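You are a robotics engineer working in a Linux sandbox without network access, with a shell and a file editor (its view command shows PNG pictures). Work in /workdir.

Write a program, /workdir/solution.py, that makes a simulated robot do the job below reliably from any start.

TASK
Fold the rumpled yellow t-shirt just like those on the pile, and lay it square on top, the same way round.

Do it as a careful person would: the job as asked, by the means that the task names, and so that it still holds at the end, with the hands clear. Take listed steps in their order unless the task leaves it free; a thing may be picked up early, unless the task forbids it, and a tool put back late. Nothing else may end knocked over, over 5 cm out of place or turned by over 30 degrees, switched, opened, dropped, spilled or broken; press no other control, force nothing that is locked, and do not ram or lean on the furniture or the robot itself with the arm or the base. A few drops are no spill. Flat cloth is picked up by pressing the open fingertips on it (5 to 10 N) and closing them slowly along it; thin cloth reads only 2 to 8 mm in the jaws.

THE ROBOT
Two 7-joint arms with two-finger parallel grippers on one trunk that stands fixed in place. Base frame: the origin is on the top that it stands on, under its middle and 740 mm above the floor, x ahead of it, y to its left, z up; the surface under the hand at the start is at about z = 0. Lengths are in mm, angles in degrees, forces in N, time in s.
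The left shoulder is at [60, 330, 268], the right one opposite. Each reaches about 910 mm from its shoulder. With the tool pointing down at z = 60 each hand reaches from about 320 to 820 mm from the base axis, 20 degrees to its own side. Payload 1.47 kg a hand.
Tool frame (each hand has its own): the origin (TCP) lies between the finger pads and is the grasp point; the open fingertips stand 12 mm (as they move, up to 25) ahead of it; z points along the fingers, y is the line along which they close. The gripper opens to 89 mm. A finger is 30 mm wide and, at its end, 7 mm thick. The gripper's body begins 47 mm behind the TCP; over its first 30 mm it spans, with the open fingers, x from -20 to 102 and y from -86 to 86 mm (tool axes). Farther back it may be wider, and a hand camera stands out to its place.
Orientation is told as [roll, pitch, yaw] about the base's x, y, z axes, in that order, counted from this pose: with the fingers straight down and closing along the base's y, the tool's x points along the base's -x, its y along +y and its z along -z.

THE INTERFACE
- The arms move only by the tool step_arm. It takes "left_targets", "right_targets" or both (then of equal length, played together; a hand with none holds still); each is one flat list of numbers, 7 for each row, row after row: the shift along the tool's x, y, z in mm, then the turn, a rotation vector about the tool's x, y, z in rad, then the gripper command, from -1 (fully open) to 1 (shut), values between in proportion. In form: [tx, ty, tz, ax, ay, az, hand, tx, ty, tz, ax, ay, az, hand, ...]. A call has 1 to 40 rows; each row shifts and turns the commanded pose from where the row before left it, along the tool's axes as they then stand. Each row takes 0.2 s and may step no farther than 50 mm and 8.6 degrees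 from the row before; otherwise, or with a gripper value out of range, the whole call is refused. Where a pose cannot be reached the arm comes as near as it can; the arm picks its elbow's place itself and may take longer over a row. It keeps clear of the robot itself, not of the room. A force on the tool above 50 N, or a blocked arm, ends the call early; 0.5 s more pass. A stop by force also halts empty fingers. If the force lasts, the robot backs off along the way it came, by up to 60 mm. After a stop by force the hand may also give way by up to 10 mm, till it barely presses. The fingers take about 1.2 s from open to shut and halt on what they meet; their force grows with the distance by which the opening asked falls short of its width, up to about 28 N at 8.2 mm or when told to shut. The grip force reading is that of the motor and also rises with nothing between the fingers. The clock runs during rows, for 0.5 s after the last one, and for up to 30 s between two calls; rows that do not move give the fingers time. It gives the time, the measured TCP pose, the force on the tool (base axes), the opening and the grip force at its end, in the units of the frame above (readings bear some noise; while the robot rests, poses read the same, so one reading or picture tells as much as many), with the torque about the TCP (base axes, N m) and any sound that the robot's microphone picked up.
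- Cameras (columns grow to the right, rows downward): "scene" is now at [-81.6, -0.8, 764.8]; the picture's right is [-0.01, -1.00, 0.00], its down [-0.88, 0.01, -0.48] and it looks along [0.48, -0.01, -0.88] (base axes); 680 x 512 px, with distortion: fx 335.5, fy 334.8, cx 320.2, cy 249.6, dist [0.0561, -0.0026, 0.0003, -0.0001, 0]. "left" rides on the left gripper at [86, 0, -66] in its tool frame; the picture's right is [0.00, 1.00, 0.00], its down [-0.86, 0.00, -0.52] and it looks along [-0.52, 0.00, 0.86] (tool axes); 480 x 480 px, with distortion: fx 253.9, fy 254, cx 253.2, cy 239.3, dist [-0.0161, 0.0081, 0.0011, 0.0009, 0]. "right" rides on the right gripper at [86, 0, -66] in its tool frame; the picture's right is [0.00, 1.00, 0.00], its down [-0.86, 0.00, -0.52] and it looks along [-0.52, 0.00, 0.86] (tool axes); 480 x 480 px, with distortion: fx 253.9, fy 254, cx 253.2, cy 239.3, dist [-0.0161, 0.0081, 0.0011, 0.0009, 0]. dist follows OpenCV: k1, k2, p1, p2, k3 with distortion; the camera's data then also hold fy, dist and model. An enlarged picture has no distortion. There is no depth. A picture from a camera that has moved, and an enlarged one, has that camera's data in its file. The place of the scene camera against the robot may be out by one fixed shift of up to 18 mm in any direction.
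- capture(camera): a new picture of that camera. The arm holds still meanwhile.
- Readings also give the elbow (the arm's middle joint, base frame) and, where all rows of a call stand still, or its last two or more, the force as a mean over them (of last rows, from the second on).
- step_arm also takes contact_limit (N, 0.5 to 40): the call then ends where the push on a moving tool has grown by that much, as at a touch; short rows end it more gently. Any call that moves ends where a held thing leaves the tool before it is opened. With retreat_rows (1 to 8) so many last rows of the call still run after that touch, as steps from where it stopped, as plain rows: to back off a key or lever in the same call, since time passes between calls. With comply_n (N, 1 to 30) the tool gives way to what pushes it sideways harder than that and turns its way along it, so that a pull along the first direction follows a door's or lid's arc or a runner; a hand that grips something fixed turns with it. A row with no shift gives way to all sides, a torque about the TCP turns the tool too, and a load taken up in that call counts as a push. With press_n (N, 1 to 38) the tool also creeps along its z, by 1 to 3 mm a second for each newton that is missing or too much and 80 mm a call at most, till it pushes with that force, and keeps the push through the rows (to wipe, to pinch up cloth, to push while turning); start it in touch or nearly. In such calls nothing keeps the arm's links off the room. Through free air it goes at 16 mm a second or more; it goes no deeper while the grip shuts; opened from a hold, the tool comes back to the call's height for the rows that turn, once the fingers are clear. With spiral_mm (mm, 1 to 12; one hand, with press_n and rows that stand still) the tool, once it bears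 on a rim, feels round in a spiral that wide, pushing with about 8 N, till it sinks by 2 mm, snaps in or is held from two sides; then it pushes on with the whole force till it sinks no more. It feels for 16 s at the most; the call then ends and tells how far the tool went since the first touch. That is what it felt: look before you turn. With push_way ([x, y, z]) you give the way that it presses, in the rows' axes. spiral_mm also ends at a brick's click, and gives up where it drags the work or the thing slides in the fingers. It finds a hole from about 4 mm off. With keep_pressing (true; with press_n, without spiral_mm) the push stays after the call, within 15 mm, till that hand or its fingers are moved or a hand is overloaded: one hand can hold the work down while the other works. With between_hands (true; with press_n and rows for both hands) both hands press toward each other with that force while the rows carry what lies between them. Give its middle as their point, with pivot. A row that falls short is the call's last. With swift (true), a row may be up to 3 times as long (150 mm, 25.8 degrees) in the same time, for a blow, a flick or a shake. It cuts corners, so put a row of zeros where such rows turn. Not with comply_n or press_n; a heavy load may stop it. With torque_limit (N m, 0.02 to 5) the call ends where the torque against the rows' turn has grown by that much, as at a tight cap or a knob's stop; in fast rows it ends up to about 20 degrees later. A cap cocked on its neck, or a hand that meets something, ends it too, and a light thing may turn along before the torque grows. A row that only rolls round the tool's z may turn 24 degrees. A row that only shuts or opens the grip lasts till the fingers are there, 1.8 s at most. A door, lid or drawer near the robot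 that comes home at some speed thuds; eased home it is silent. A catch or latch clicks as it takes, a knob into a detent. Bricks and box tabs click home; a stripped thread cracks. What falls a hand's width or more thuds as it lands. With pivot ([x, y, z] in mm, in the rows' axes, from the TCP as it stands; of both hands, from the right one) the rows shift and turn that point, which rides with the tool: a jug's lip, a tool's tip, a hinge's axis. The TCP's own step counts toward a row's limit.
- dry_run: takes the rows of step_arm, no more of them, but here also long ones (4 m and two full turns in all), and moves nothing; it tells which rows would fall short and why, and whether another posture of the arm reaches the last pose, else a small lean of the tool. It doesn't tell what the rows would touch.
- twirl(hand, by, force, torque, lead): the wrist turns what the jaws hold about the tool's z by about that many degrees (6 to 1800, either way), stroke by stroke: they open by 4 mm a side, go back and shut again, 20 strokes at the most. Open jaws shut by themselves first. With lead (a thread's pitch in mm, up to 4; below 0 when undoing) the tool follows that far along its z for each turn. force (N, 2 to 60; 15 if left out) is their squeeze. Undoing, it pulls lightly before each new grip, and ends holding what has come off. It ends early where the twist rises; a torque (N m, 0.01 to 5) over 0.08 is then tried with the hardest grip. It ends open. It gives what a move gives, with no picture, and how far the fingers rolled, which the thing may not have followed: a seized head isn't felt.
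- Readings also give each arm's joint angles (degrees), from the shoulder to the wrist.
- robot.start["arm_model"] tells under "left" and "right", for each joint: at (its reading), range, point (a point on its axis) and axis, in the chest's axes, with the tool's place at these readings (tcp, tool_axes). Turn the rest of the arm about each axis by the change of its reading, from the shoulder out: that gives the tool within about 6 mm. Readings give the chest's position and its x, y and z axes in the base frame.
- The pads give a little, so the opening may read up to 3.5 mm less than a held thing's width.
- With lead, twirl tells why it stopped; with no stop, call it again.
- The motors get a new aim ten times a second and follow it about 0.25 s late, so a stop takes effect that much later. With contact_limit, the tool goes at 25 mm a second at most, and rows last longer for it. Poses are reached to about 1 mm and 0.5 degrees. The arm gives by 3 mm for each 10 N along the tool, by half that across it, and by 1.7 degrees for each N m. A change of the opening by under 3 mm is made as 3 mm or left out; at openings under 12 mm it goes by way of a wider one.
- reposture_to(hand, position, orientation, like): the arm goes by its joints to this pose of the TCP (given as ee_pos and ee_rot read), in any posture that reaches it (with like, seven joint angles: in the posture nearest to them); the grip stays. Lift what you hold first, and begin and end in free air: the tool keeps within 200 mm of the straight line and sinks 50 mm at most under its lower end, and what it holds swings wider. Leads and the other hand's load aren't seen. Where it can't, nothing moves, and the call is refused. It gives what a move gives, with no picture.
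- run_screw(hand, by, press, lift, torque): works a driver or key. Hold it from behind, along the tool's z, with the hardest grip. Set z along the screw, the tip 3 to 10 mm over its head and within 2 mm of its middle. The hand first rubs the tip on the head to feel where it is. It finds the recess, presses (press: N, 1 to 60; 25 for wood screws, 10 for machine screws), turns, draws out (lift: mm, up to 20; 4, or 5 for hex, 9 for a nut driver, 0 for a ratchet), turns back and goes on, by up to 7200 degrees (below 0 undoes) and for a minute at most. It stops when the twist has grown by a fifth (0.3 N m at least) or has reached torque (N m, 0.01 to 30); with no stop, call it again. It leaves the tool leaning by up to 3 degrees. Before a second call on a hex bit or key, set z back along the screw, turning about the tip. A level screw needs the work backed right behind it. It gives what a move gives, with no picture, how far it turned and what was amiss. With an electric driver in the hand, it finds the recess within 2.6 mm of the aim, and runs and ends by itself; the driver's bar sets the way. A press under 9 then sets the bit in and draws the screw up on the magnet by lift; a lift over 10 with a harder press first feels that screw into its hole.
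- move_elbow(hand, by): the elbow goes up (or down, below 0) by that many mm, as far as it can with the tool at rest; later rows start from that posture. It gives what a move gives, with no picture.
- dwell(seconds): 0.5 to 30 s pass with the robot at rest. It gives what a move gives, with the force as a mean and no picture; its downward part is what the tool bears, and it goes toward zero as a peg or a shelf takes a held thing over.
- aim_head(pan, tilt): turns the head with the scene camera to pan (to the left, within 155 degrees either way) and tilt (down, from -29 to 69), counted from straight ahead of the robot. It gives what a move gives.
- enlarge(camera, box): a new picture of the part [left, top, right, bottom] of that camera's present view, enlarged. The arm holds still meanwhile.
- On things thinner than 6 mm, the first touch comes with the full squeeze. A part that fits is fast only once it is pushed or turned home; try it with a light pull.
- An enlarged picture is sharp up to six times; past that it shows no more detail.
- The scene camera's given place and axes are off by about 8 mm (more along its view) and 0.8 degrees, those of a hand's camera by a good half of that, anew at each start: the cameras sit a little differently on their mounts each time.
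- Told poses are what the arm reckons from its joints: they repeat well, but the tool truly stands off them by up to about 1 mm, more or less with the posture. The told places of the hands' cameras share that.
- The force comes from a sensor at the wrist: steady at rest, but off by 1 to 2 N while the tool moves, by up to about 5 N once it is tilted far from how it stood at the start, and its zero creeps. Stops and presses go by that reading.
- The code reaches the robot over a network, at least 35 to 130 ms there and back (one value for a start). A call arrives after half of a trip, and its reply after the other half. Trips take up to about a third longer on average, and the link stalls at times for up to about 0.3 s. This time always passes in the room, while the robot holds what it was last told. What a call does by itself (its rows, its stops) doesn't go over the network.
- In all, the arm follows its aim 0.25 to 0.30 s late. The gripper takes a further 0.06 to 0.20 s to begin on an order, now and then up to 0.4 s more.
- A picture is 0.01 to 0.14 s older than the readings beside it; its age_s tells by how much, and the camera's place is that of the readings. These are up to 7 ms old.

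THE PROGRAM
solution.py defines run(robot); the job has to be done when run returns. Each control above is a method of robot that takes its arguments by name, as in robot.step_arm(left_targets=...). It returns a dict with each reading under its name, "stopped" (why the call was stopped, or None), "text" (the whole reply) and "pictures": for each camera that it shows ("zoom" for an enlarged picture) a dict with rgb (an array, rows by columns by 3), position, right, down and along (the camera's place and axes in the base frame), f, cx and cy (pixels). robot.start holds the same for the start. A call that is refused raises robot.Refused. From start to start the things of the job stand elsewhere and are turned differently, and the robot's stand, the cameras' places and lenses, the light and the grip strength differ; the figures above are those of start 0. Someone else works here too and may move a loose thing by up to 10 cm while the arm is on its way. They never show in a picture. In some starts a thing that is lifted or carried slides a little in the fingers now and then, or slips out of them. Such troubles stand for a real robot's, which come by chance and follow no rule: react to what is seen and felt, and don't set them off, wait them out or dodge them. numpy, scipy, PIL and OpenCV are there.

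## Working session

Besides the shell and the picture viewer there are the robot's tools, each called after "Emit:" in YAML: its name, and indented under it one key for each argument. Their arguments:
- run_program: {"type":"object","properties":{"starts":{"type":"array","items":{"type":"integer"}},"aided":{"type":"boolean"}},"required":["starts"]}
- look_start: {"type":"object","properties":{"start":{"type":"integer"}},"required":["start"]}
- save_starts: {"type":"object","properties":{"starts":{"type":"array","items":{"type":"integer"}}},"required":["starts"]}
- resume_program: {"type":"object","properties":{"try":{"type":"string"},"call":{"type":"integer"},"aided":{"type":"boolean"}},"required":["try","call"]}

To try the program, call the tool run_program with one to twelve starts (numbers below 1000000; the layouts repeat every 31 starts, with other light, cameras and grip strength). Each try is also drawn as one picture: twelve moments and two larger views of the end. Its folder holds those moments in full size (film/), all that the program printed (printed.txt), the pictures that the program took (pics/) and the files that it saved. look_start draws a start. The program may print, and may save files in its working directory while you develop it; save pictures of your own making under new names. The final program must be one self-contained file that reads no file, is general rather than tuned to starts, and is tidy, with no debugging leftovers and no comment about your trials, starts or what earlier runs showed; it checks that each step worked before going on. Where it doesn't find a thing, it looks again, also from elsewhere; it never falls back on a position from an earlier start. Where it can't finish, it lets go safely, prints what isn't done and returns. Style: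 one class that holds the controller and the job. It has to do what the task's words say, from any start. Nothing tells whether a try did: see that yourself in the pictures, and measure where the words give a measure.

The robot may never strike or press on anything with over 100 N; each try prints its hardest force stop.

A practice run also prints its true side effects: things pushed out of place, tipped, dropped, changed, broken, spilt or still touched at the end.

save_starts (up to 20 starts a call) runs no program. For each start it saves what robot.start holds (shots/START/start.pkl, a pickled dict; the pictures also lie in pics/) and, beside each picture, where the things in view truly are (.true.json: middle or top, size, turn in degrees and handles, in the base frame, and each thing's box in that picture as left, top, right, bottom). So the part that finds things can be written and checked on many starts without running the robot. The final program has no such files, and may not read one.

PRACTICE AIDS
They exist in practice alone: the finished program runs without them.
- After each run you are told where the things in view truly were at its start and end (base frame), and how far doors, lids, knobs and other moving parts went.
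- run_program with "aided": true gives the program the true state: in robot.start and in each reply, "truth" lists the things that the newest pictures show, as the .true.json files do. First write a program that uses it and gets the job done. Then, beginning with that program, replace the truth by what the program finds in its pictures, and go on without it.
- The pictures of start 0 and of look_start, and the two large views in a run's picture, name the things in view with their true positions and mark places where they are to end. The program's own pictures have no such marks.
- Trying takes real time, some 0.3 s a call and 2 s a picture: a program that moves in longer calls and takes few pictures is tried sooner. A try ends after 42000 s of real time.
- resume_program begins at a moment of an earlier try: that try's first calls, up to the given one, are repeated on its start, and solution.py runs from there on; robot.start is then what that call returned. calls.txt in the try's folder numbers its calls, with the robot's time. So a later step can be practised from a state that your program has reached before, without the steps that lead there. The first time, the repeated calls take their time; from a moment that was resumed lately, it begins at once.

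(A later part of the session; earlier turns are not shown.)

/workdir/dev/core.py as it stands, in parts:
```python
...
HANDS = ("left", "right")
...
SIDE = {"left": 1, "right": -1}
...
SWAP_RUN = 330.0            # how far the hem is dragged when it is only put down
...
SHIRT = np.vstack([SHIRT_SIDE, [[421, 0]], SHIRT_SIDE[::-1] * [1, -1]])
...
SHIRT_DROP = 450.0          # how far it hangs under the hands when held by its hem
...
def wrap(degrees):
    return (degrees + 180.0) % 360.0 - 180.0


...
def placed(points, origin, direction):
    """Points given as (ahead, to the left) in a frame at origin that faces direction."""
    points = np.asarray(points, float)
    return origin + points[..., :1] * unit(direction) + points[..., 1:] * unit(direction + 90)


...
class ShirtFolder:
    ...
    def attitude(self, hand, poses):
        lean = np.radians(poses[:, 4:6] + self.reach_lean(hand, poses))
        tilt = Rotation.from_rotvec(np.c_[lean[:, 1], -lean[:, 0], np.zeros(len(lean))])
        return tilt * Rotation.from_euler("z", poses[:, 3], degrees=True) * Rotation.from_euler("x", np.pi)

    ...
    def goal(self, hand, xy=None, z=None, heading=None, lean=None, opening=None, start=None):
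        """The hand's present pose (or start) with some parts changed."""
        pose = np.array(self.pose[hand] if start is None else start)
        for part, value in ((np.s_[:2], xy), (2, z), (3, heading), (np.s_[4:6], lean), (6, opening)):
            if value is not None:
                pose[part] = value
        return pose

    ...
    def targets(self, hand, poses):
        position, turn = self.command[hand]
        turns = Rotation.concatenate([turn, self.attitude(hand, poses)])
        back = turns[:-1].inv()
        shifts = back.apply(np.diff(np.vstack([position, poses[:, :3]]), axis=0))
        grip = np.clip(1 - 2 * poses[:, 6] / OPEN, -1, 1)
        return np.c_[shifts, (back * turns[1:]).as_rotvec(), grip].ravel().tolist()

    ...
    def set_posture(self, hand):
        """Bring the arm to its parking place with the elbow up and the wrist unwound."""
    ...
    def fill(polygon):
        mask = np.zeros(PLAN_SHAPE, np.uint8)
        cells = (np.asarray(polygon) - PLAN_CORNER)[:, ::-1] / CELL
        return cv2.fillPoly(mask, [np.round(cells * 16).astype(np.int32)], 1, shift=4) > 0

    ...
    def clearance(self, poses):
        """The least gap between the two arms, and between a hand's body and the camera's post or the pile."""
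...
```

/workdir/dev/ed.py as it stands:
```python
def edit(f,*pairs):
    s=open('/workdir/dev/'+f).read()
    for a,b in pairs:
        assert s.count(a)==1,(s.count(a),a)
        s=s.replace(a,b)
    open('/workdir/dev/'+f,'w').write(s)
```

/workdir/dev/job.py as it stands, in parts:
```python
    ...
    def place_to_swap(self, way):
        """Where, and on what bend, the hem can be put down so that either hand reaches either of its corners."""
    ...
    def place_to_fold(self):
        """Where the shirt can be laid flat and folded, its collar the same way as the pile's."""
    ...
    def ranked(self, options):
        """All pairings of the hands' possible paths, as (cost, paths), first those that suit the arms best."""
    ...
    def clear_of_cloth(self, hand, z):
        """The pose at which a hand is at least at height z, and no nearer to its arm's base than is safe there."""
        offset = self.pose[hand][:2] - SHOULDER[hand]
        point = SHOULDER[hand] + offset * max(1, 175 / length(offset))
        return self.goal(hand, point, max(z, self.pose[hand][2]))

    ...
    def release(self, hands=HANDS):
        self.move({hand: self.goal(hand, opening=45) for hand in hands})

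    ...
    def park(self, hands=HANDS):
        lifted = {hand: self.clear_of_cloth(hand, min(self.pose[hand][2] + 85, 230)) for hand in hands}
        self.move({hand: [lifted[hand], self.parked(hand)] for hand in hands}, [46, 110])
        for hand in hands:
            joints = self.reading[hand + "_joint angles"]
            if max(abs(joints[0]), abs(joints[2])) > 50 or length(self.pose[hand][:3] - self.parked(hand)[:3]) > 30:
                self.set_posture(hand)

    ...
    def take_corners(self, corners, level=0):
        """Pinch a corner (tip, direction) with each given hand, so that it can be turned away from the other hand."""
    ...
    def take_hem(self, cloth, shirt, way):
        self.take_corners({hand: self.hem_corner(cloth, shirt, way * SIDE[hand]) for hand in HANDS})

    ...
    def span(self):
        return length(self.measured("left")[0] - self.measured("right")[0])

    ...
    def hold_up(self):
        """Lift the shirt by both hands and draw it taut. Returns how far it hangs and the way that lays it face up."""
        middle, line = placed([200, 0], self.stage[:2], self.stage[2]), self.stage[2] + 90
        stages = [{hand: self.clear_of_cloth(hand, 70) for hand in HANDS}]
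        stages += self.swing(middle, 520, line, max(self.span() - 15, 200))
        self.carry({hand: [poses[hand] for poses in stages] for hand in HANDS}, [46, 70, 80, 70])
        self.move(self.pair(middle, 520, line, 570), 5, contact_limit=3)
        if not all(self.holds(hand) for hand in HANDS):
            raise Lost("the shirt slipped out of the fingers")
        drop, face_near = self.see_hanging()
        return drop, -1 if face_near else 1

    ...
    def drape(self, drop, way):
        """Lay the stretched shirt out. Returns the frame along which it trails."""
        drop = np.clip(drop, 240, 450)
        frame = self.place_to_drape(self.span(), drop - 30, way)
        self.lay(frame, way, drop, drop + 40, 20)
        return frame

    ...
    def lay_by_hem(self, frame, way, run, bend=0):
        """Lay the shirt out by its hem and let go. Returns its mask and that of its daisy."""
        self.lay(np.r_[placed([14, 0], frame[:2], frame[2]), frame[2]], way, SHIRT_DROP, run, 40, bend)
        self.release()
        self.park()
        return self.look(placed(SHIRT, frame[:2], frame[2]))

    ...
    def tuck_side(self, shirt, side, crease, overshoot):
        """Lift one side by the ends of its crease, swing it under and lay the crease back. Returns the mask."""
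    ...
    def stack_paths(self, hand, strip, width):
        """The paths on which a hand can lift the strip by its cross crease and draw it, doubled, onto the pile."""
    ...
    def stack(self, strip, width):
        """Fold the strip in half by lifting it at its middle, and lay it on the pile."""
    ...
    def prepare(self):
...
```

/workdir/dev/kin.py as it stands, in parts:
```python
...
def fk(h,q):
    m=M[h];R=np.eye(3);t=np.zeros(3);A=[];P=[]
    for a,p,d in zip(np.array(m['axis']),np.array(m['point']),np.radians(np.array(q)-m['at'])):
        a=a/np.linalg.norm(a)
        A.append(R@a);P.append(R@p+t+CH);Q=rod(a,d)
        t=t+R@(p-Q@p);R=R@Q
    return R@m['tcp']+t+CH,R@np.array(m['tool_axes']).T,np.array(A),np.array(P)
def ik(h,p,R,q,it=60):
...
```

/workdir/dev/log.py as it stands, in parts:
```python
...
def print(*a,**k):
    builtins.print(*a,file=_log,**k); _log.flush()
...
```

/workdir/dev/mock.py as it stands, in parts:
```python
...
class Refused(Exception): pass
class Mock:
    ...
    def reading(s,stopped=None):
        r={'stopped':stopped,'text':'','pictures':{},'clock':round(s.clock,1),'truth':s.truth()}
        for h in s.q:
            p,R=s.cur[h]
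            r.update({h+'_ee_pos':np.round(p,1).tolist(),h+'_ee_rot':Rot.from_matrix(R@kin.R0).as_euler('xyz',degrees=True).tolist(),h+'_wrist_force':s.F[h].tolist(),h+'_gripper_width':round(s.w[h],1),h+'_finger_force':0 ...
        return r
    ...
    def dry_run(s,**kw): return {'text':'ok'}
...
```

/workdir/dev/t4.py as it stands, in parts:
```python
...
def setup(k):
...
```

```bash
cd /workdir/dev; cat > k1.py <<'EOF'
"""kinematic walk through every stage with ideal cloth"""
import sys,numpy as np,time,builtins
import kin,mock
from scipy.spatial.transform import Rotation as Rot
exec(open('/workdir/dev/core.py').read()+open('/workdir/dev/job.py').read())
class KM(mock.Mock):
    taut=500; stage=''; worst={}
    def step_arm(s,left_targets=None,right_targets=None,swift=False,contact_limit=None,press_n=None,**kw):
        A={h:np.array(v,float).reshape(-1,7) for h,v in(('left',left_targets),('right',right_targets)) if v is not None}
        k=3 if swift else 1
        assert len({len(a) for a in A.values()})==1
        for h,a in A.items():
            if not 1<=len(a)<=40 or np.linalg.norm(a[:,:3],axis=1).max()>50*k or np.degrees(np.linalg.norm(a[:,3:6],axis=1).max())>8.6*k or abs(a[:,6]).max()>1 or not np.isfinite(a).all(): raise mock.Refused('rows '+str(a))
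        stop=None; short=set()
        for i in range(len(a)):
            for h,a in A.items():
                p,R=s.cmd[h]; p,R=p+R@a[i,:3],R@Rot.from_rotvec(a[i,3:6]).as_matrix()
                if press_n and i==0: p=p-[0,0,5]
                s.cmd[h]=p,R
                q=s.q[h].copy(); q[2]*=.85; q,e,an=kin.ik(h,p,R,q,25); s.q[h]=q
                if e>3 or an>2:
                    if h not in short: s.issues.append((s.stage,'short',h[0],np.round(p).tolist(),round(e),round(an),np.round(q).astype(int).tolist()))
                    short.add(h); s.cur[h]=kin.fk(h,q)[:2]
                else: s.cur[h]=p,R
                s.w[h]=max((1-a[i,6])*44.4,4)
            s.clock+=.2
            if contact_limit and np.linalg.norm(s.cur['left'][0]-s.cur['right'][0])>s.taut: stop='taut'; break
        for h in short: s.cmd[h]=s.cur[h]
        s.clock+=.6
        return s.reading(stop)
class K(ShirtFolder):
    def note(s,*w):
        if w[0]=='move' and s.pile is not None:
            n=len(next(iter(w[1].values())))
            g=min(s.clearance({h:p[i] for h,p in w[1].items()}) for i in range(n)) if 'contact_limit' not in w[2] else 99
            if g<5: s.robot.issues.append((s.robot.stage,'gap',round(g),{h[0]:np.round(p[-1]).astype(int).tolist() for h,p in w[1].items()}))
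        if w[0] in('tuck','stack'): s.costs.append(w[1:3] if w[0]=='tuck' else w[1])
    def see_hanging(s): return 450,False
    def look(s,a): return s.cloth,s.cloth
for k in map(int,sys.argv[1:]):
    m=KM(k); s=K(m); s.costs=[]; s.prepare(); t=m.clock
    def st(n): m.stage=n
    try:
      for way in(1,-1):
        st(f'drape{way}'); s.take_corners({h:(np.array([380,120.*SIDE[h]+s.stage[1]*.5]),90*SIDE[h]) for h in HANDS}); m.taut=510; s.hold_up()
        f=s.drape(330,way); s.release(); s.park()
        st(f'hem{way}'); sh=np.r_[placed([300,0],f[:2],f[2]),f[2]+180]; s.take_hem(s.fill(placed(SHIRT,sh[:2],sh[2])),sh,1 if abs(wrap(sh[2]))<90 else -1); m.taut=300; s.hold_up(); s.release(); s.park()
      s.take_corners({h:(np.array([380,120.*SIDE[h]+s.stage[1]*.5]),135*SIDE[h]) for h in HANDS}); s.hold_up()
      st('swap'); s.cloth=None; f,b=s.place_to_swap(-s.way); s.lay_by_hem(f,-s.way,SWAP_RUN,b)
      st('retake'); s.take_hem(s.fill(placed(SHIRT,f[:2],f[2])),f,s.way); s.hold_up()
      st('lay'); f=s.place_to_fold(); s.lay_by_hem(f,s.way,SHIRT_DROP+15)
      st('tuck1'); s.tuck_side(f,1,[86,86],14); st('tuck2'); s.tuck_side(f,-1,[-83,-83],4)
      st('stack'); s.stack(np.r_[placed([208,0],f[:2],f[2]),f[2]],177)
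    except Lost as e: m.issues.append((m.stage,'LOST',str(e)))
    print('==',k,'way',s.way,'t',round(t),round(m.clock),s.costs,'pile err',(s.pile[:3]-m.pile).round(1))
    for i in m.issues: print('    ',*i)
    sys.stdout.flush()
EOF
(python3 k1.py $(seq 0 15) > /tmp/k1a.txt 2>&1 &  python3 k1.py $(seq 16 30) > /tmp/k1b.txt 2>&1; wait); cat /tmp/k1a.txt /tmp/k1b.txt | cut -c1-170
```

```text
== 0 way 1 t 12 168 [(1, 17), (-1, 22), 145] pile err [ -2.6  -2.2 359.8]
     hem-1 gap -24 {'l': [532, 277, 520, -80, 0, 0, 0], 'r': [566, 80, 520, 100, 0, 0, 0]}
== 1 way 1 t 12 169 [(1, 186), (-1, 53), 105] pile err [ 0.1 -0.8 -0. ]
     drape-1 gap -8 {'l': [343, 352, 36, 110, 0, 0, 0], 'r': [673, -40, 36, 150, 0, 0, 0]}
     hem-1 gap -24 {'l': [418, 122, 520, -110, 0, 0, 0], 'r': [350, -66, 520, 70, 0, 0, 0]}
     tuck2 gap -4 {'l': [203, -115, 72, 16, -12, 43, 24], 'r': [574, -8, 72, 16, -12, 43, 24]}
     tuck2 gap -33 {'l': [370, 340, 330, 0, 0, 0, 50], 'r': [370, -340, 330, 0, 0, 0, 50]}
     stack gap -10 {'l': [401, -331, 142, -22, 31, 4, 30], 'r': [557, -395, 142, -22, -19, 24, 30]}
     stack gap -35 {'l': [370, 340, 330, 0, 0, 0, 50], 'r': [370, -340, 330, 0, 0, 0, 50]}
== 2 way 1 t 12 167 [(1, 20), (-1, 24), 151] pile err [-0.9 -1.7 -0.1]
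     hem-1 gap -24 {'l': [470, 244, 520, -100, 0, 0, 0], 'r': [436, 47, 520, 80, 0, 0, 0]}
     tuck2 gap 5 {'l': [370, 340, 330, 0, 0, 0, 50], 'r': [370, -340, 330, 0, 0, 0, 50]}
     stack gap -26 {'l': [370, 340, 330, 0, 0, 0, 50], 'r': [370, -340, 330, 0, 0, 0, 50]}
== 3 way 1 t 12 166 [(1, 21), (-1, 21), 130] pile err [-2.  -2.5 -0.2]
     hem-1 gap -24 {'l': [480, 196, 520, -90, 0, 0, 0], 'r': [480, -4, 520, 90, 0, 0, 0]}
     stack gap -10 {'l': [370, 340, 330, 0, 0, 0, 50], 'r': [370, -340, 330, 0, 0, 0, 50]}
== 4 way 1 t 12 173 [(1, 42), (-1, 21), 247] pile err [ -3.1  -1.5 360.1]
     hem-1 gap -24 {'l': [540, 328, 520, -90, 0, 0, 0], 'r': [540, 128, 520, 90, 0, 0, 0]}
     stack gap -5 {'l': [182, -144, 96, -94, 13, -28, 0], 'r': [186, -252, 98, -94, 41, 15, 0]}
     stack gap -5 {'l': [182, -144, 104, -94, 13, -28, 30], 'r': [186, -252, 108, -94, 41, 15, 30]}
     stack gap -8 {'l': [173, -123, 142, -94, 13, -28, 30], 'r': [196, -238, 150, -94, 41, 15, 30]}
     stack gap -8 {'l': [370, 340, 330, 0, 0, 0, 50], 'r': [370, -340, 330, 0, 0, 0, 50]}
== 5 way 1 t 12 170 [(1, 21), (-1, 21), 86] pile err [ -3.   -2.1 360. ]
     hem-1 gap -24 {'l': [564, 184, 520, -90, 0, 0, 0], 'r': [564, -16, 520, 90, 0, 0, 0]}
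     tuck2 gap -5 {'l': [206, -110, 72, 0, 0, 45, 24], 'r': [592, -110, 72, 0, 0, 45, 24]}
     tuck2 gap -30 {'l': [370, 340, 330, 0, 0, 0, 50], 'r': [370, -340, 330, 0, 0, 0, 50]}
== 6 way 1 t 12 168 [(1, 71), (-1, 19), 83] pile err [-0.2 -1.9  0.1]
     drape-1 gap -5 {'l': [355, 352, 36, 110, 0, 0, 0], 'r': [685, -40, 36, 150, 0, 0, 0]}
     hem-1 gap -24 {'l': [446, 136, 520, -100, 0, 0, 0], 'r': [412, -61, 520, 80, 0, 0, 0]}
     tuck1 gap 1 {'l': [527, 213, 72, 24, 18, -41, 24], 'r': [174, 56, 72, 24, 18, -41, 24]}
     tuck1 gap 1 {'l': [370, 340, 330, 0, 0, 0, 50], 'r': [370, -340, 330, 0, 0, 0, 50]}
== 7 way 1 t 12 171 [(1, 17), (-1, 18), 88] pile err [ -1.1  -1.4 360.5]
     hem-1 gap -24 {'l': [576, 268, 520, -90, 0, 0, 0], 'r': [576, 68, 520, 90, 0, 0, 0]}
== 8 way -1 t 12 164 [(1, 21), (-1, 21), 89] pile err [-3.1  3.9 -0.6]
     hem-1 gap -24 {'l': [468, 100, 520, -90, 0, 0, 0], 'r': [468, -100, 520, 90, 0, 0, 0]}
== 9 way 1 t 12 167 [(1, 20), (-1, 21), 158] pile err [-1.1 -1.8 -0.1]
     hem-1 gap -24 {'l': [480, 160, 520, -90, 0, 0, 0], 'r': [480, -40, 520, 90, 0, 0, 0]}
     tuck2 gap -1 {'l': [218, -110, 72, 0, 0, 45, 24], 'r': [604, -110, 72, 0, 0, 45, 24]}
     tuck2 gap -27 {'l': [370, 340, 330, 0, 0, 0, 50], 'r': [370, -340, 330, 0, 0, 0, 50]}
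     stack gap 3 {'l': [259, -331, 142, -65, 25, -18, 30], 'r': [301, -484, 136, -65, 29, 33, 30]}
     stack gap 2 {'l': [370, 340, 330, 0, 0, 0, 50], 'r': [370, -340, 330, 0, 0, 0, 50]}
== 10 way -1 t 12 172 [(1, 437), (-1, 18), 270] pile err [-1.3  0.1 -0.1]
     hem-1 gap -24 {'l': [412, 25, 520, -80, 0, 0, 0], 'r': [446, -172, 520, 100, 0, 0, 0]}
     tuck1 short l [508.0, -322.0, 31.0] 3 0 [73, 86, -33, 26, -15, 59, 38]
     tuck1 gap -26 {'l': [508, -322, 31, -42, 24, 38, 0], 'r': [195, -121, 38, -32, 24, 38, 0]}
     tuck1 gap -13 {'l': [507, -319, 40, -42, 24, 37, 24], 'r': [195, -121, 46, -32, 24, 38, 24]}
     tuck1 gap -28 {'l': [475, -323, 71, -42, 24, 37, 24], 'r': [189, -131, 90, -32, 24, 38, 24]}
     tuck1 short l [446.0, -143.0, 203.0] 14 2 [62, 79, -18, -2, -14, 119, 21]
     tuck1 gap -31 {'l': [370, 340, 330, 0, 0, 0, 50], 'r': [370, -340, 330, 0, 0, 0, 50]}
     stack gap -11 {'l': [685, 216, 334, 6, -27, -3, 0], 'r': [572, 199, 332, 6, 18, 2, 0]}
     stack gap -12 {'l': [704, 23, 99, 6, -28, 12, 0], 'r': [595, -4, 93, 6, 14, 42, 0]}
== 11 way -1 t 12 165 [(1, 21), (-1, 21), 86] pile err [-1.8  5.2 -0.1]
     hem-1 gap -24 {'l': [600, 100, 520, -90, 0, 0, 0], 'r': [600, -100, 520, 90, 0, 0, 0]}
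== 12 way 1 t 12 167 [(1, 20), (-1, 21), 259] pile err [-1.9 -0.9  0.1]
     hem-1 gap -24 {'l': [576, 232, 520, -90, 0, 0, 0], 'r': [576, 32, 520, 90, 0, 0, 0]}
     tuck2 gap -14 {'l': [370, 340, 330, 0, 0, 0, 50], 'r': [370, -340, 330, 0, 0, 0, 50]}
     stack gap -10 {'l': [164, -257, 97, -88, 16, -17, 0], 'r': [178, -386, 93, -88, 39, 19, 0]}
     stack gap -11 {'l': [164, -257, 104, -88, 16, -17, 30], 'r': [178, -386, 103, -88, 39, 19, 30]}
     stack gap -14 {'l': [152, -244, 145, -88, 16, -17, 30], 'r': [186, -417, 135, -88, 39, 19, 30]}
     stack gap -30 {'l': [370, 340, 330, 0, 0, 0, 50], 'r': [370, -340, 330, 0, 0, 0, 50]}
== 13 way 1 t 12 171 [(1, 21), (-1, 21), 88] pile err [ -1.8  -2.5 359.5]
     hem-1 gap -24 {'l': [588, 112, 520, -90, 0, 0, 0], 'r': [588, -88, 520, 90, 0, 0, 0]}
== 14 way 1 t 12 169 [(1, 153), (-1, 63), 87] pile err [ -1.5  -2.  360.2]
     hem-1 gap -24 {'l': [446, 208, 520, -100, 0, 0, 0], 'r': [412, 11, 520, 80, 0, 0, 0]}
     tuck1 gap 1 {'l': [370, 340, 330, 0, 0, 0, 50], 'r': [370, -340, 330, 0, 0, 0, 50]}
     tuck2 gap 3 {'l': [207, -72, 72, 24, -18, 41, 24], 'r': [559, 85, 72, 24, -18, 41, 24]}
     tuck2 gap -26 {'l': [370, 340, 330, 0, 0, 0, 50], 'r': [370, -340, 330, 0, 0, 0, 50]}
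== 15 way -1 t 12 169 [(1, 21), (-1, 21), 90] pile err [-0.   2.3 -0.2]
     hem-1 gap -24 {'l': [480, 76, 520, -90, 0, 0, 0], 'r': [480, -124, 520, 90, 0, 0, 0]}
     stack short r [412.0, 170.0, 247.0] 5 1 [44, 74, 6, -2, 23, 122, 109]
== 16 way 1 t 12 167 [(1, 21), (-1, 21), 215] pile err [ -0.6  -1.8 360.1]
     hem-1 gap -24 {'l': [504, 100, 520, -90, 0, 0, 0], 'r': [504, -100, 520, 90, 0, 0, 0]}
     stack gap 1 {'l': [212, -376, 96, -94, 13, -28, 0], 'r': [196, -500, 93, -94, 41, 15, 0]}
     stack gap -3 {'l': [212, -376, 104, -94, 13, -28, 30], 'r': [196, -500, 104, -94, 41, 15, 30]}
     stack gap -9 {'l': [202, -355, 142, -94, 13, -28, 30], 'r': [170, -515, 137, -94, 41, 15, 30]}
     stack gap -44 {'l': [370, 340, 330, 0, 0, 0, 50], 'r': [370, -340, 330, 0, 0, 0, 50]}
== 17 way -1 t 12 164 [(1, 21), (-1, 21), 93] pile err [-2.1  2.6 -0.1]
     hem-1 gap -24 {'l': [480, 52, 520, -90, 0, 0, 0], 'r': [480, -148, 520, 90, 0, 0, 0]}
== 18 way 1 t 12 167 [(1, 55), (-1, 104), 420] pile err [-1.  -1.9 -0.5]
     hem-1 gap -24 {'l': [458, 136, 520, -100, 0, 0, 0], 'r': [424, -61, 520, 80, 0, 0, 0]}
     stack gap -40 {'l': [207, -334, 96, -61, 26, -16, 0], 'r': [259, -445, 93, -61, 26, 35, 0]}
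     stack gap -43 {'l': [207, -334, 104, -61, 26, -16, 30], 'r': [259, -445, 103, -61, 26, 35, 30]}
     stack gap -50 {'l': [187, -321, 142, -61, 26, -16, 30], 'r': [241, -470, 136, -61, 26, 35, 30]}
     stack gap -68 {'l': [370, 340, 330, 0, 0, 0, 50], 'r': [370, -340, 330, 0, 0, 0, 50]}
== 19 way 1 t 12 171 [(1, 141), (-1, 417), 310] pile err [ -2.1  -0.7 360.4]
     hem-1 gap -24 {'l': [468, 352, 520, -90, 0, 0, 0], 'r': [468, 152, 520, 90, 0, 0, 0]}
     lay gap -1 {'l': [257, 381, 36, -74, 0, 0, 0], 'r': [137, 112, 36, -70, 0, 0, 0]}
     lay gap -1 {'l': [257, 381, 36, -74, 0, 0, 45], 'r': [137, 112, 36, -70, 0, 0, 45]}
     lay gap -1 {'l': [370, 340, 330, 0, 0, 0, 50], 'r': [370, -340, 330, 0, 0, 0, 50]}
     tuck2 gap -42 {'l': [156, 165, 31, -24, 18, 41, 0], 'r': [509, 8, 31, -24, 18, 41, 0]}
     tuck2 gap -42 {'l': [156, 165, 40, -24, 18, 41, 24], 'r': [509, 8, 40, -24, 18, 41, 24]}
     tuck2 gap -69 {'l': [143, 136, 72, -24, 18, 41, 24], 'r': [496, -21, 72, -24, 18, 41, 24]}
     tuck2 gap -69 {'l': [370, 340, 330, 0, 0, 0, 50], 'r': [370, -340, 330, 0, 0, 0, 50]}
     stack gap -18 {'l': [399, 224, 35, -114, -11, -25, 50], 'r': [349, 111, 35, 66, 11, 25, 50]}
     stack gap -18 {'l': [399, 224, 35, -114, -11, -25, 0], 'r': [349, 111, 35, 66, 11, 25, 0]}
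     stack gap -16 {'l': [396, -177, 332, -108, -8, -26, 0], 'r': [358, -298, 332, 72, 8, 26, 0]}
     stack gap -21 {'l': [208, -117, 96, -108, 6, -30, 0], 'r': [184, -226, 99, 72, 22, 21, 0]}
     stack gap -18 {'l': [208, -117, 104, -108, 6, -30, 30], 'r': [184, -226, 107, 72, 22, 21, 30]}
     stack gap -12 {'l': [204, -94, 142, -108, 6, -30, 30], 'r': [194, -220, 150, 72, 22, 21, 30]}
     stack gap 0 {'l': [370, 340, 330, 0, 0, 0, 50], 'r': [370, -340, 330, 0, 0, 0, 50]}
== 20 way 1 t 12 167 [(1, 21), (-1, 21), 85] pile err [ -0.8  -1.2 360.3]
     hem-1 gap -24 {'l': [470, 124, 520, -100, 0, 0, 0], 'r': [436, -73, 520, 80, 0, 0, 0]}
== 21 way 1 t 12 170 [(1, 24), (-1, 21), 90] pile err [ -2.4  -1.8 360.1]
     hem-1 gap -24 {'l': [446, 196, 520, -100, 0, 0, 0], 'r': [412, -1, 520, 80, 0, 0, 0]}
== 22 way 1 t 12 169 [(1, 21), (-1, 21), 329] pile err [-3.  -2.6 -0. ]
     hem-1 gap -24 {'l': [458, 160, 520, -100, 0, 0, 0], 'r': [424, -37, 520, 80, 0, 0, 0]}
     stack gap -22 {'l': [172, -302, 96, -72, 23, -21, 0], 'r': [207, -426, 93, -72, 33, 29, 0]}
     stack gap -30 {'l': [172, -302, 104, -72, 23, -21, 30], 'r': [207, -426, 103, -72, 33, 29, 30]}
     stack gap -31 {'l': [155, -286, 142, -72, 23, -21, 30], 'r': [196, -455, 136, -72, 33, 29, 30]}
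     stack gap -66 {'l': [370, 340, 330, 0, 0, 0, 50], 'r': [370, -340, 330, 0, 0, 0, 50]}
== 23 way -1 t 12 163 [(1, 63), (-1, 164), 206] pile err [-0.9  2.6  0.2]
     hem-1 gap -24 {'l': [444, -104, 520, -90, 0, 0, 0], 'r': [444, -304, 520, 90, 0, 0, 0]}
     lay gap -7 {'l': [555, 81, 36, -106, 0, 0, 0], 'r': [675, -188, 36, -26, 0, 0, 0]}
     tuck2 gap -4 {'l': [582, 30, 31, 24, 18, -41, 0], 'r': [229, -127, 31, 24, 18, -41, 0]}
     tuck2 gap -4 {'l': [582, 30, 40, 24, 18, -41, 24], 'r': [229, -127, 40, 24, 18, -41, 24]}
     tuck2 gap -13 {'l': [569, 60, 72, 24, 18, -41, 24], 'r': [217, -97, 72, 24, 18, -41, 24]}
     tuck2 gap -13 {'l': [370, 340, 330, 0, 0, 0, 50], 'r': [370, -340, 330, 0, 0, 0, 50]}
== 24 way 1 t 12 170 [(1, 21), (-1, 21), 90] pile err [ -2.6  -1.9 360.3]
     hem-1 gap -24 {'l': [528, 136, 520, -90, 0, 0, 0], 'r': [528, -64, 520, 90, 0, 0, 0]}
== 25 way 1 t 12 167 [(1, 44), (-1, 23), 129] pile err [-1.6 -1.5  0.1]
     hem-1 gap -24 {'l': [470, 232, 520, -100, 0, 0, 0], 'r': [436, 35, 520, 80, 0, 0, 0]}
     stack gap -1 {'l': [209, -193, 142, -77, 21, -23, 30], 'r': [256, -353, 147, -77, 35, 27, 30]}
     stack gap -1 {'l': [370, 340, 330, 0, 0, 0, 50], 'r': [370, -340, 330, 0, 0, 0, 50]}
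== 26 way 1 t 12 168 [(1, 173), (-1, 179), 606] pile err [-1.2 -5.6 -1. ]
     hem-1 gap -24 {'l': [468, 100, 520, -90, 0, 0, 0], 'r': [468, -100, 520, 90, 0, 0, 0]}
     stack gap -79 {'l': [184, -477, 95, -72, 20, -12, 0], 'r': [213, -599, 93, -72, 32, 29, 0]}
     stack gap -79 {'l': [184, -477, 101, -72, 20, -12, 30], 'r': [213, -599, 103, -72, 32, 29, 30]}
     stack gap -86 {'l': [168, -457, 138, -72, 20, -12, 30], 'r': [190, -620, 136, -72, 32, 29, 30]}
     stack gap -91 {'l': [370, 340, 330, 0, 0, 0, 50], 'r': [370, -340, 330, 0, 0, 0, 50]}
== 27 way 1 t 12 168 [(1, 191), (-1, 28), 95] pile err [-8.0e-01 -3.0e-01  3.6e+02]
     hem-1 gap -24 {'l': [458, 364, 520, -100, 0, 0, 0], 'r': [424, 167, 520, 80, 0, 0, 0]}
== 28 way 1 t 12 163 [(1, 23), (-1, 19), 90] pile err [-1.3 -2.   0.2]
     hem-1 gap -24 {'l': [480, 208, 520, -90, 0, 0, 0], 'r': [480, 8, 520, 90, 0, 0, 0]}
== 29 way 1 t 12 170 [(1, 152), (-1, 165), 97] pile err [ -1.6  -1.3 360.4]
     hem-1 gap -24 {'l': [420, 340, 520, -90, 0, 0, 0], 'r': [420, 140, 520, 90, 0, 0, 0]}
     tuck2 gap -3 {'l': [193, 174, 31, -16, 12, 43, 0], 'r': [564, 68, 31, -16, 12, 43, 0]}
     tuck2 gap -3 {'l': [193, 174, 40, -16, 12, 43, 24], 'r': [564, 68, 40, -16, 12, 43, 24]}
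     tuck2 gap -19 {'l': [184, 144, 72, -16, 12, 43, 24], 'r': [555, 37, 72, -16, 12, 43, 24]}
     tuck2 gap -19 {'l': [370, 340, 330, 0, 0, 0, 50], 'r': [370, -340, 330, 0, 0, 0, 50]}
== 30 way 1 t 12 167 [(1, 20), (-1, 20), 180] pile err [-1.4 -2.8 -0.1]
     hem-1 gap -24 {'l': [480, 208, 520, -90, 0, 0, 0], 'r': [480, 8, 520, 90, 0, 0, 0]}
     tuck2 gap 5 {'l': [218, -98, 72, 0, 0, 45, 24], 'r': [604, -98, 72, 0, 0, 45, 24]}
     tuck2 gap -20 {'l': [370, 340, 330, 0, 0, 0, 50], 'r': [370, -340, 330, 0, 0, 0, 50]}
     stack gap -1 {'l': [239, -309, 145, -63, 22, -9, 30], 'r': [306, -441, 145, -63, 5, 23, 30]}
```

```bash
cd /workdir/dev; cat > /tmp/e.py <<'EOF'
from ed import edit
edit('job.py',('''        lifted = {hand: self.clear_of_cloth(hand, min(self.pose[hand][2] + 85, 230)) for hand in hands}
''','''        lifted = {hand: self.goal(hand, lean=(0, 0), start=self.clear_of_cloth(hand, min(self.pose[hand][2] + 85, 230)))
                  for hand in hands}
'''),('max(self.span() - 15, 200)','max(self.span() - 15, 230)'))
EOF
PYTHONPATH=. python3 /tmp/e.py
cat > mkprobe.py <<'EOF'
import json,itertools
from t4 import *
import t4
src=open('job.py').read()
out=[]
for k in range(31):
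    s,T=setup(k); f=s.place_to_fold()
    got=[]
    class Stop(Exception): pass
    def pinch(p): got.append(p)
    def carry(p,steps=0): got.append(p); raise Stop()
    s.pinch=pinch; s.carry=carry
    def full(paths):
        P={}
        for h,path in paths.items():
            path=[s.goal(h,z=path[0][2]+75,start=path[0])]+list(path)
            b=path[-1].copy(); b[:3]-=45*s.attitude(h,b[None])[0].apply([0,0,1]); b[2]+=8; b[6]=30
            P[h]=np.round(path+[b],1).tolist()
        g=[round(s.clearance({h:np.array(P[h][i]) for h in P})) for i in range(len(P[h]))]
        return P,g
    for side,c,o in((1,86,14),(-1,-83,4)):
        got.clear()
        try: s.tuck_side(f,side,[c,c],o)
        except Stop: pass
        P,g=full({h:[got[0][h]]+got[1][h] for h in HANDS})
        if min(g)<25 or k in(1,10,14,18,19,23,26,27,29): out.append((k,f'tuck{side}',g,P))
    strip=np.r_[placed([208,0],f[:2],f[2]),f[2]]
    opts={h:s.stack_paths(h,strip,177) for h in HANDS}
    for name,i in(('18/40',0),('18/15',1),('27/40',2),('27/15',3)):
        c,paths=s.ranked({h:opts[h][i::4] for h in HANDS})[0]
        P,g=full(paths); out.append((k,name,g,P))
print(len(out))
prog=open('core.py').read()+src+f'''
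PROBES={json.dumps(out)}
def run(robot):
    s=ShirtFolder(robot); log=open('log.txt','w')
    for h in HANDS: s.set_posture(h)
    good=set()
    for k,name,g,P in PROBES:
        if k in good and name[0]!='t': continue
        try: text=robot.dry_run(**{{h+"_targets":s.targets(h,np.array(P[h])) for h in P}})["text"]
        except robot.Refused as e: text='REFUSED short by '+str(e)
        if name[0]!='t' and 'short by' not in text: good.add(k)
        print(k,name,g,text.replace('\\n',' | ')[:600],file=log); log.flush()
'''
open('../solution.py','w').write(prog)
EOF
python3 mkprobe.py
```

```text
150
```

Emit:
run_program:
  starts: [0]

```text
start 0: the program ran to its end; ended at 12 s after 92 calls; force stops 0; side effects: none; picture: runs/014_start0/film.png
truly, at the start (base frame, mm): daisy t-shirt middle [276.0, -11.0, 26.0], its own corners (two of the hem, then the upper outer ends) [[295.0, -12.0, 1.0], [245.0, 32.0, 1.0], [213.0, 60.0, 5.0], [361.0, -61.0, 1.0]], the middle of its top edge [240.0, 98.0, 1.0], 24% lying open; folded daisy t-shirt middle [280.0, -265.0, 52.0], turned -119.0 degrees; folded daisy t-shirt middle [285.0, -259.0, 31.0], turned -118.0 degrees; folded daisy t-shirt middle [277.0, -262.0, 10.0], turned -121.0 degrees
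truly, at the end (base frame, mm): daisy t-shirt middle [276.0, -11.0, 26.0], its own corners (two of the hem, then the upper outer ends) [[295.0, -12.0, 1.0], [245.0, 32.0, 1.0], [213.0, 60.0, 5.0], [361.0, -61.0, 1.0]], the middle of its top edge [240.0, 98.0, 1.0], 24% lying open; folded daisy t-shirt middle [280.0, -265.0, 52.0], turned -119.0 degrees; folded daisy t-shirt middle [285.0, -259.0, 31.0], turned -118.0 degrees; folded daisy t-shirt middle [277.0, -262.0, 10.0], turned -121.0 degrees
```

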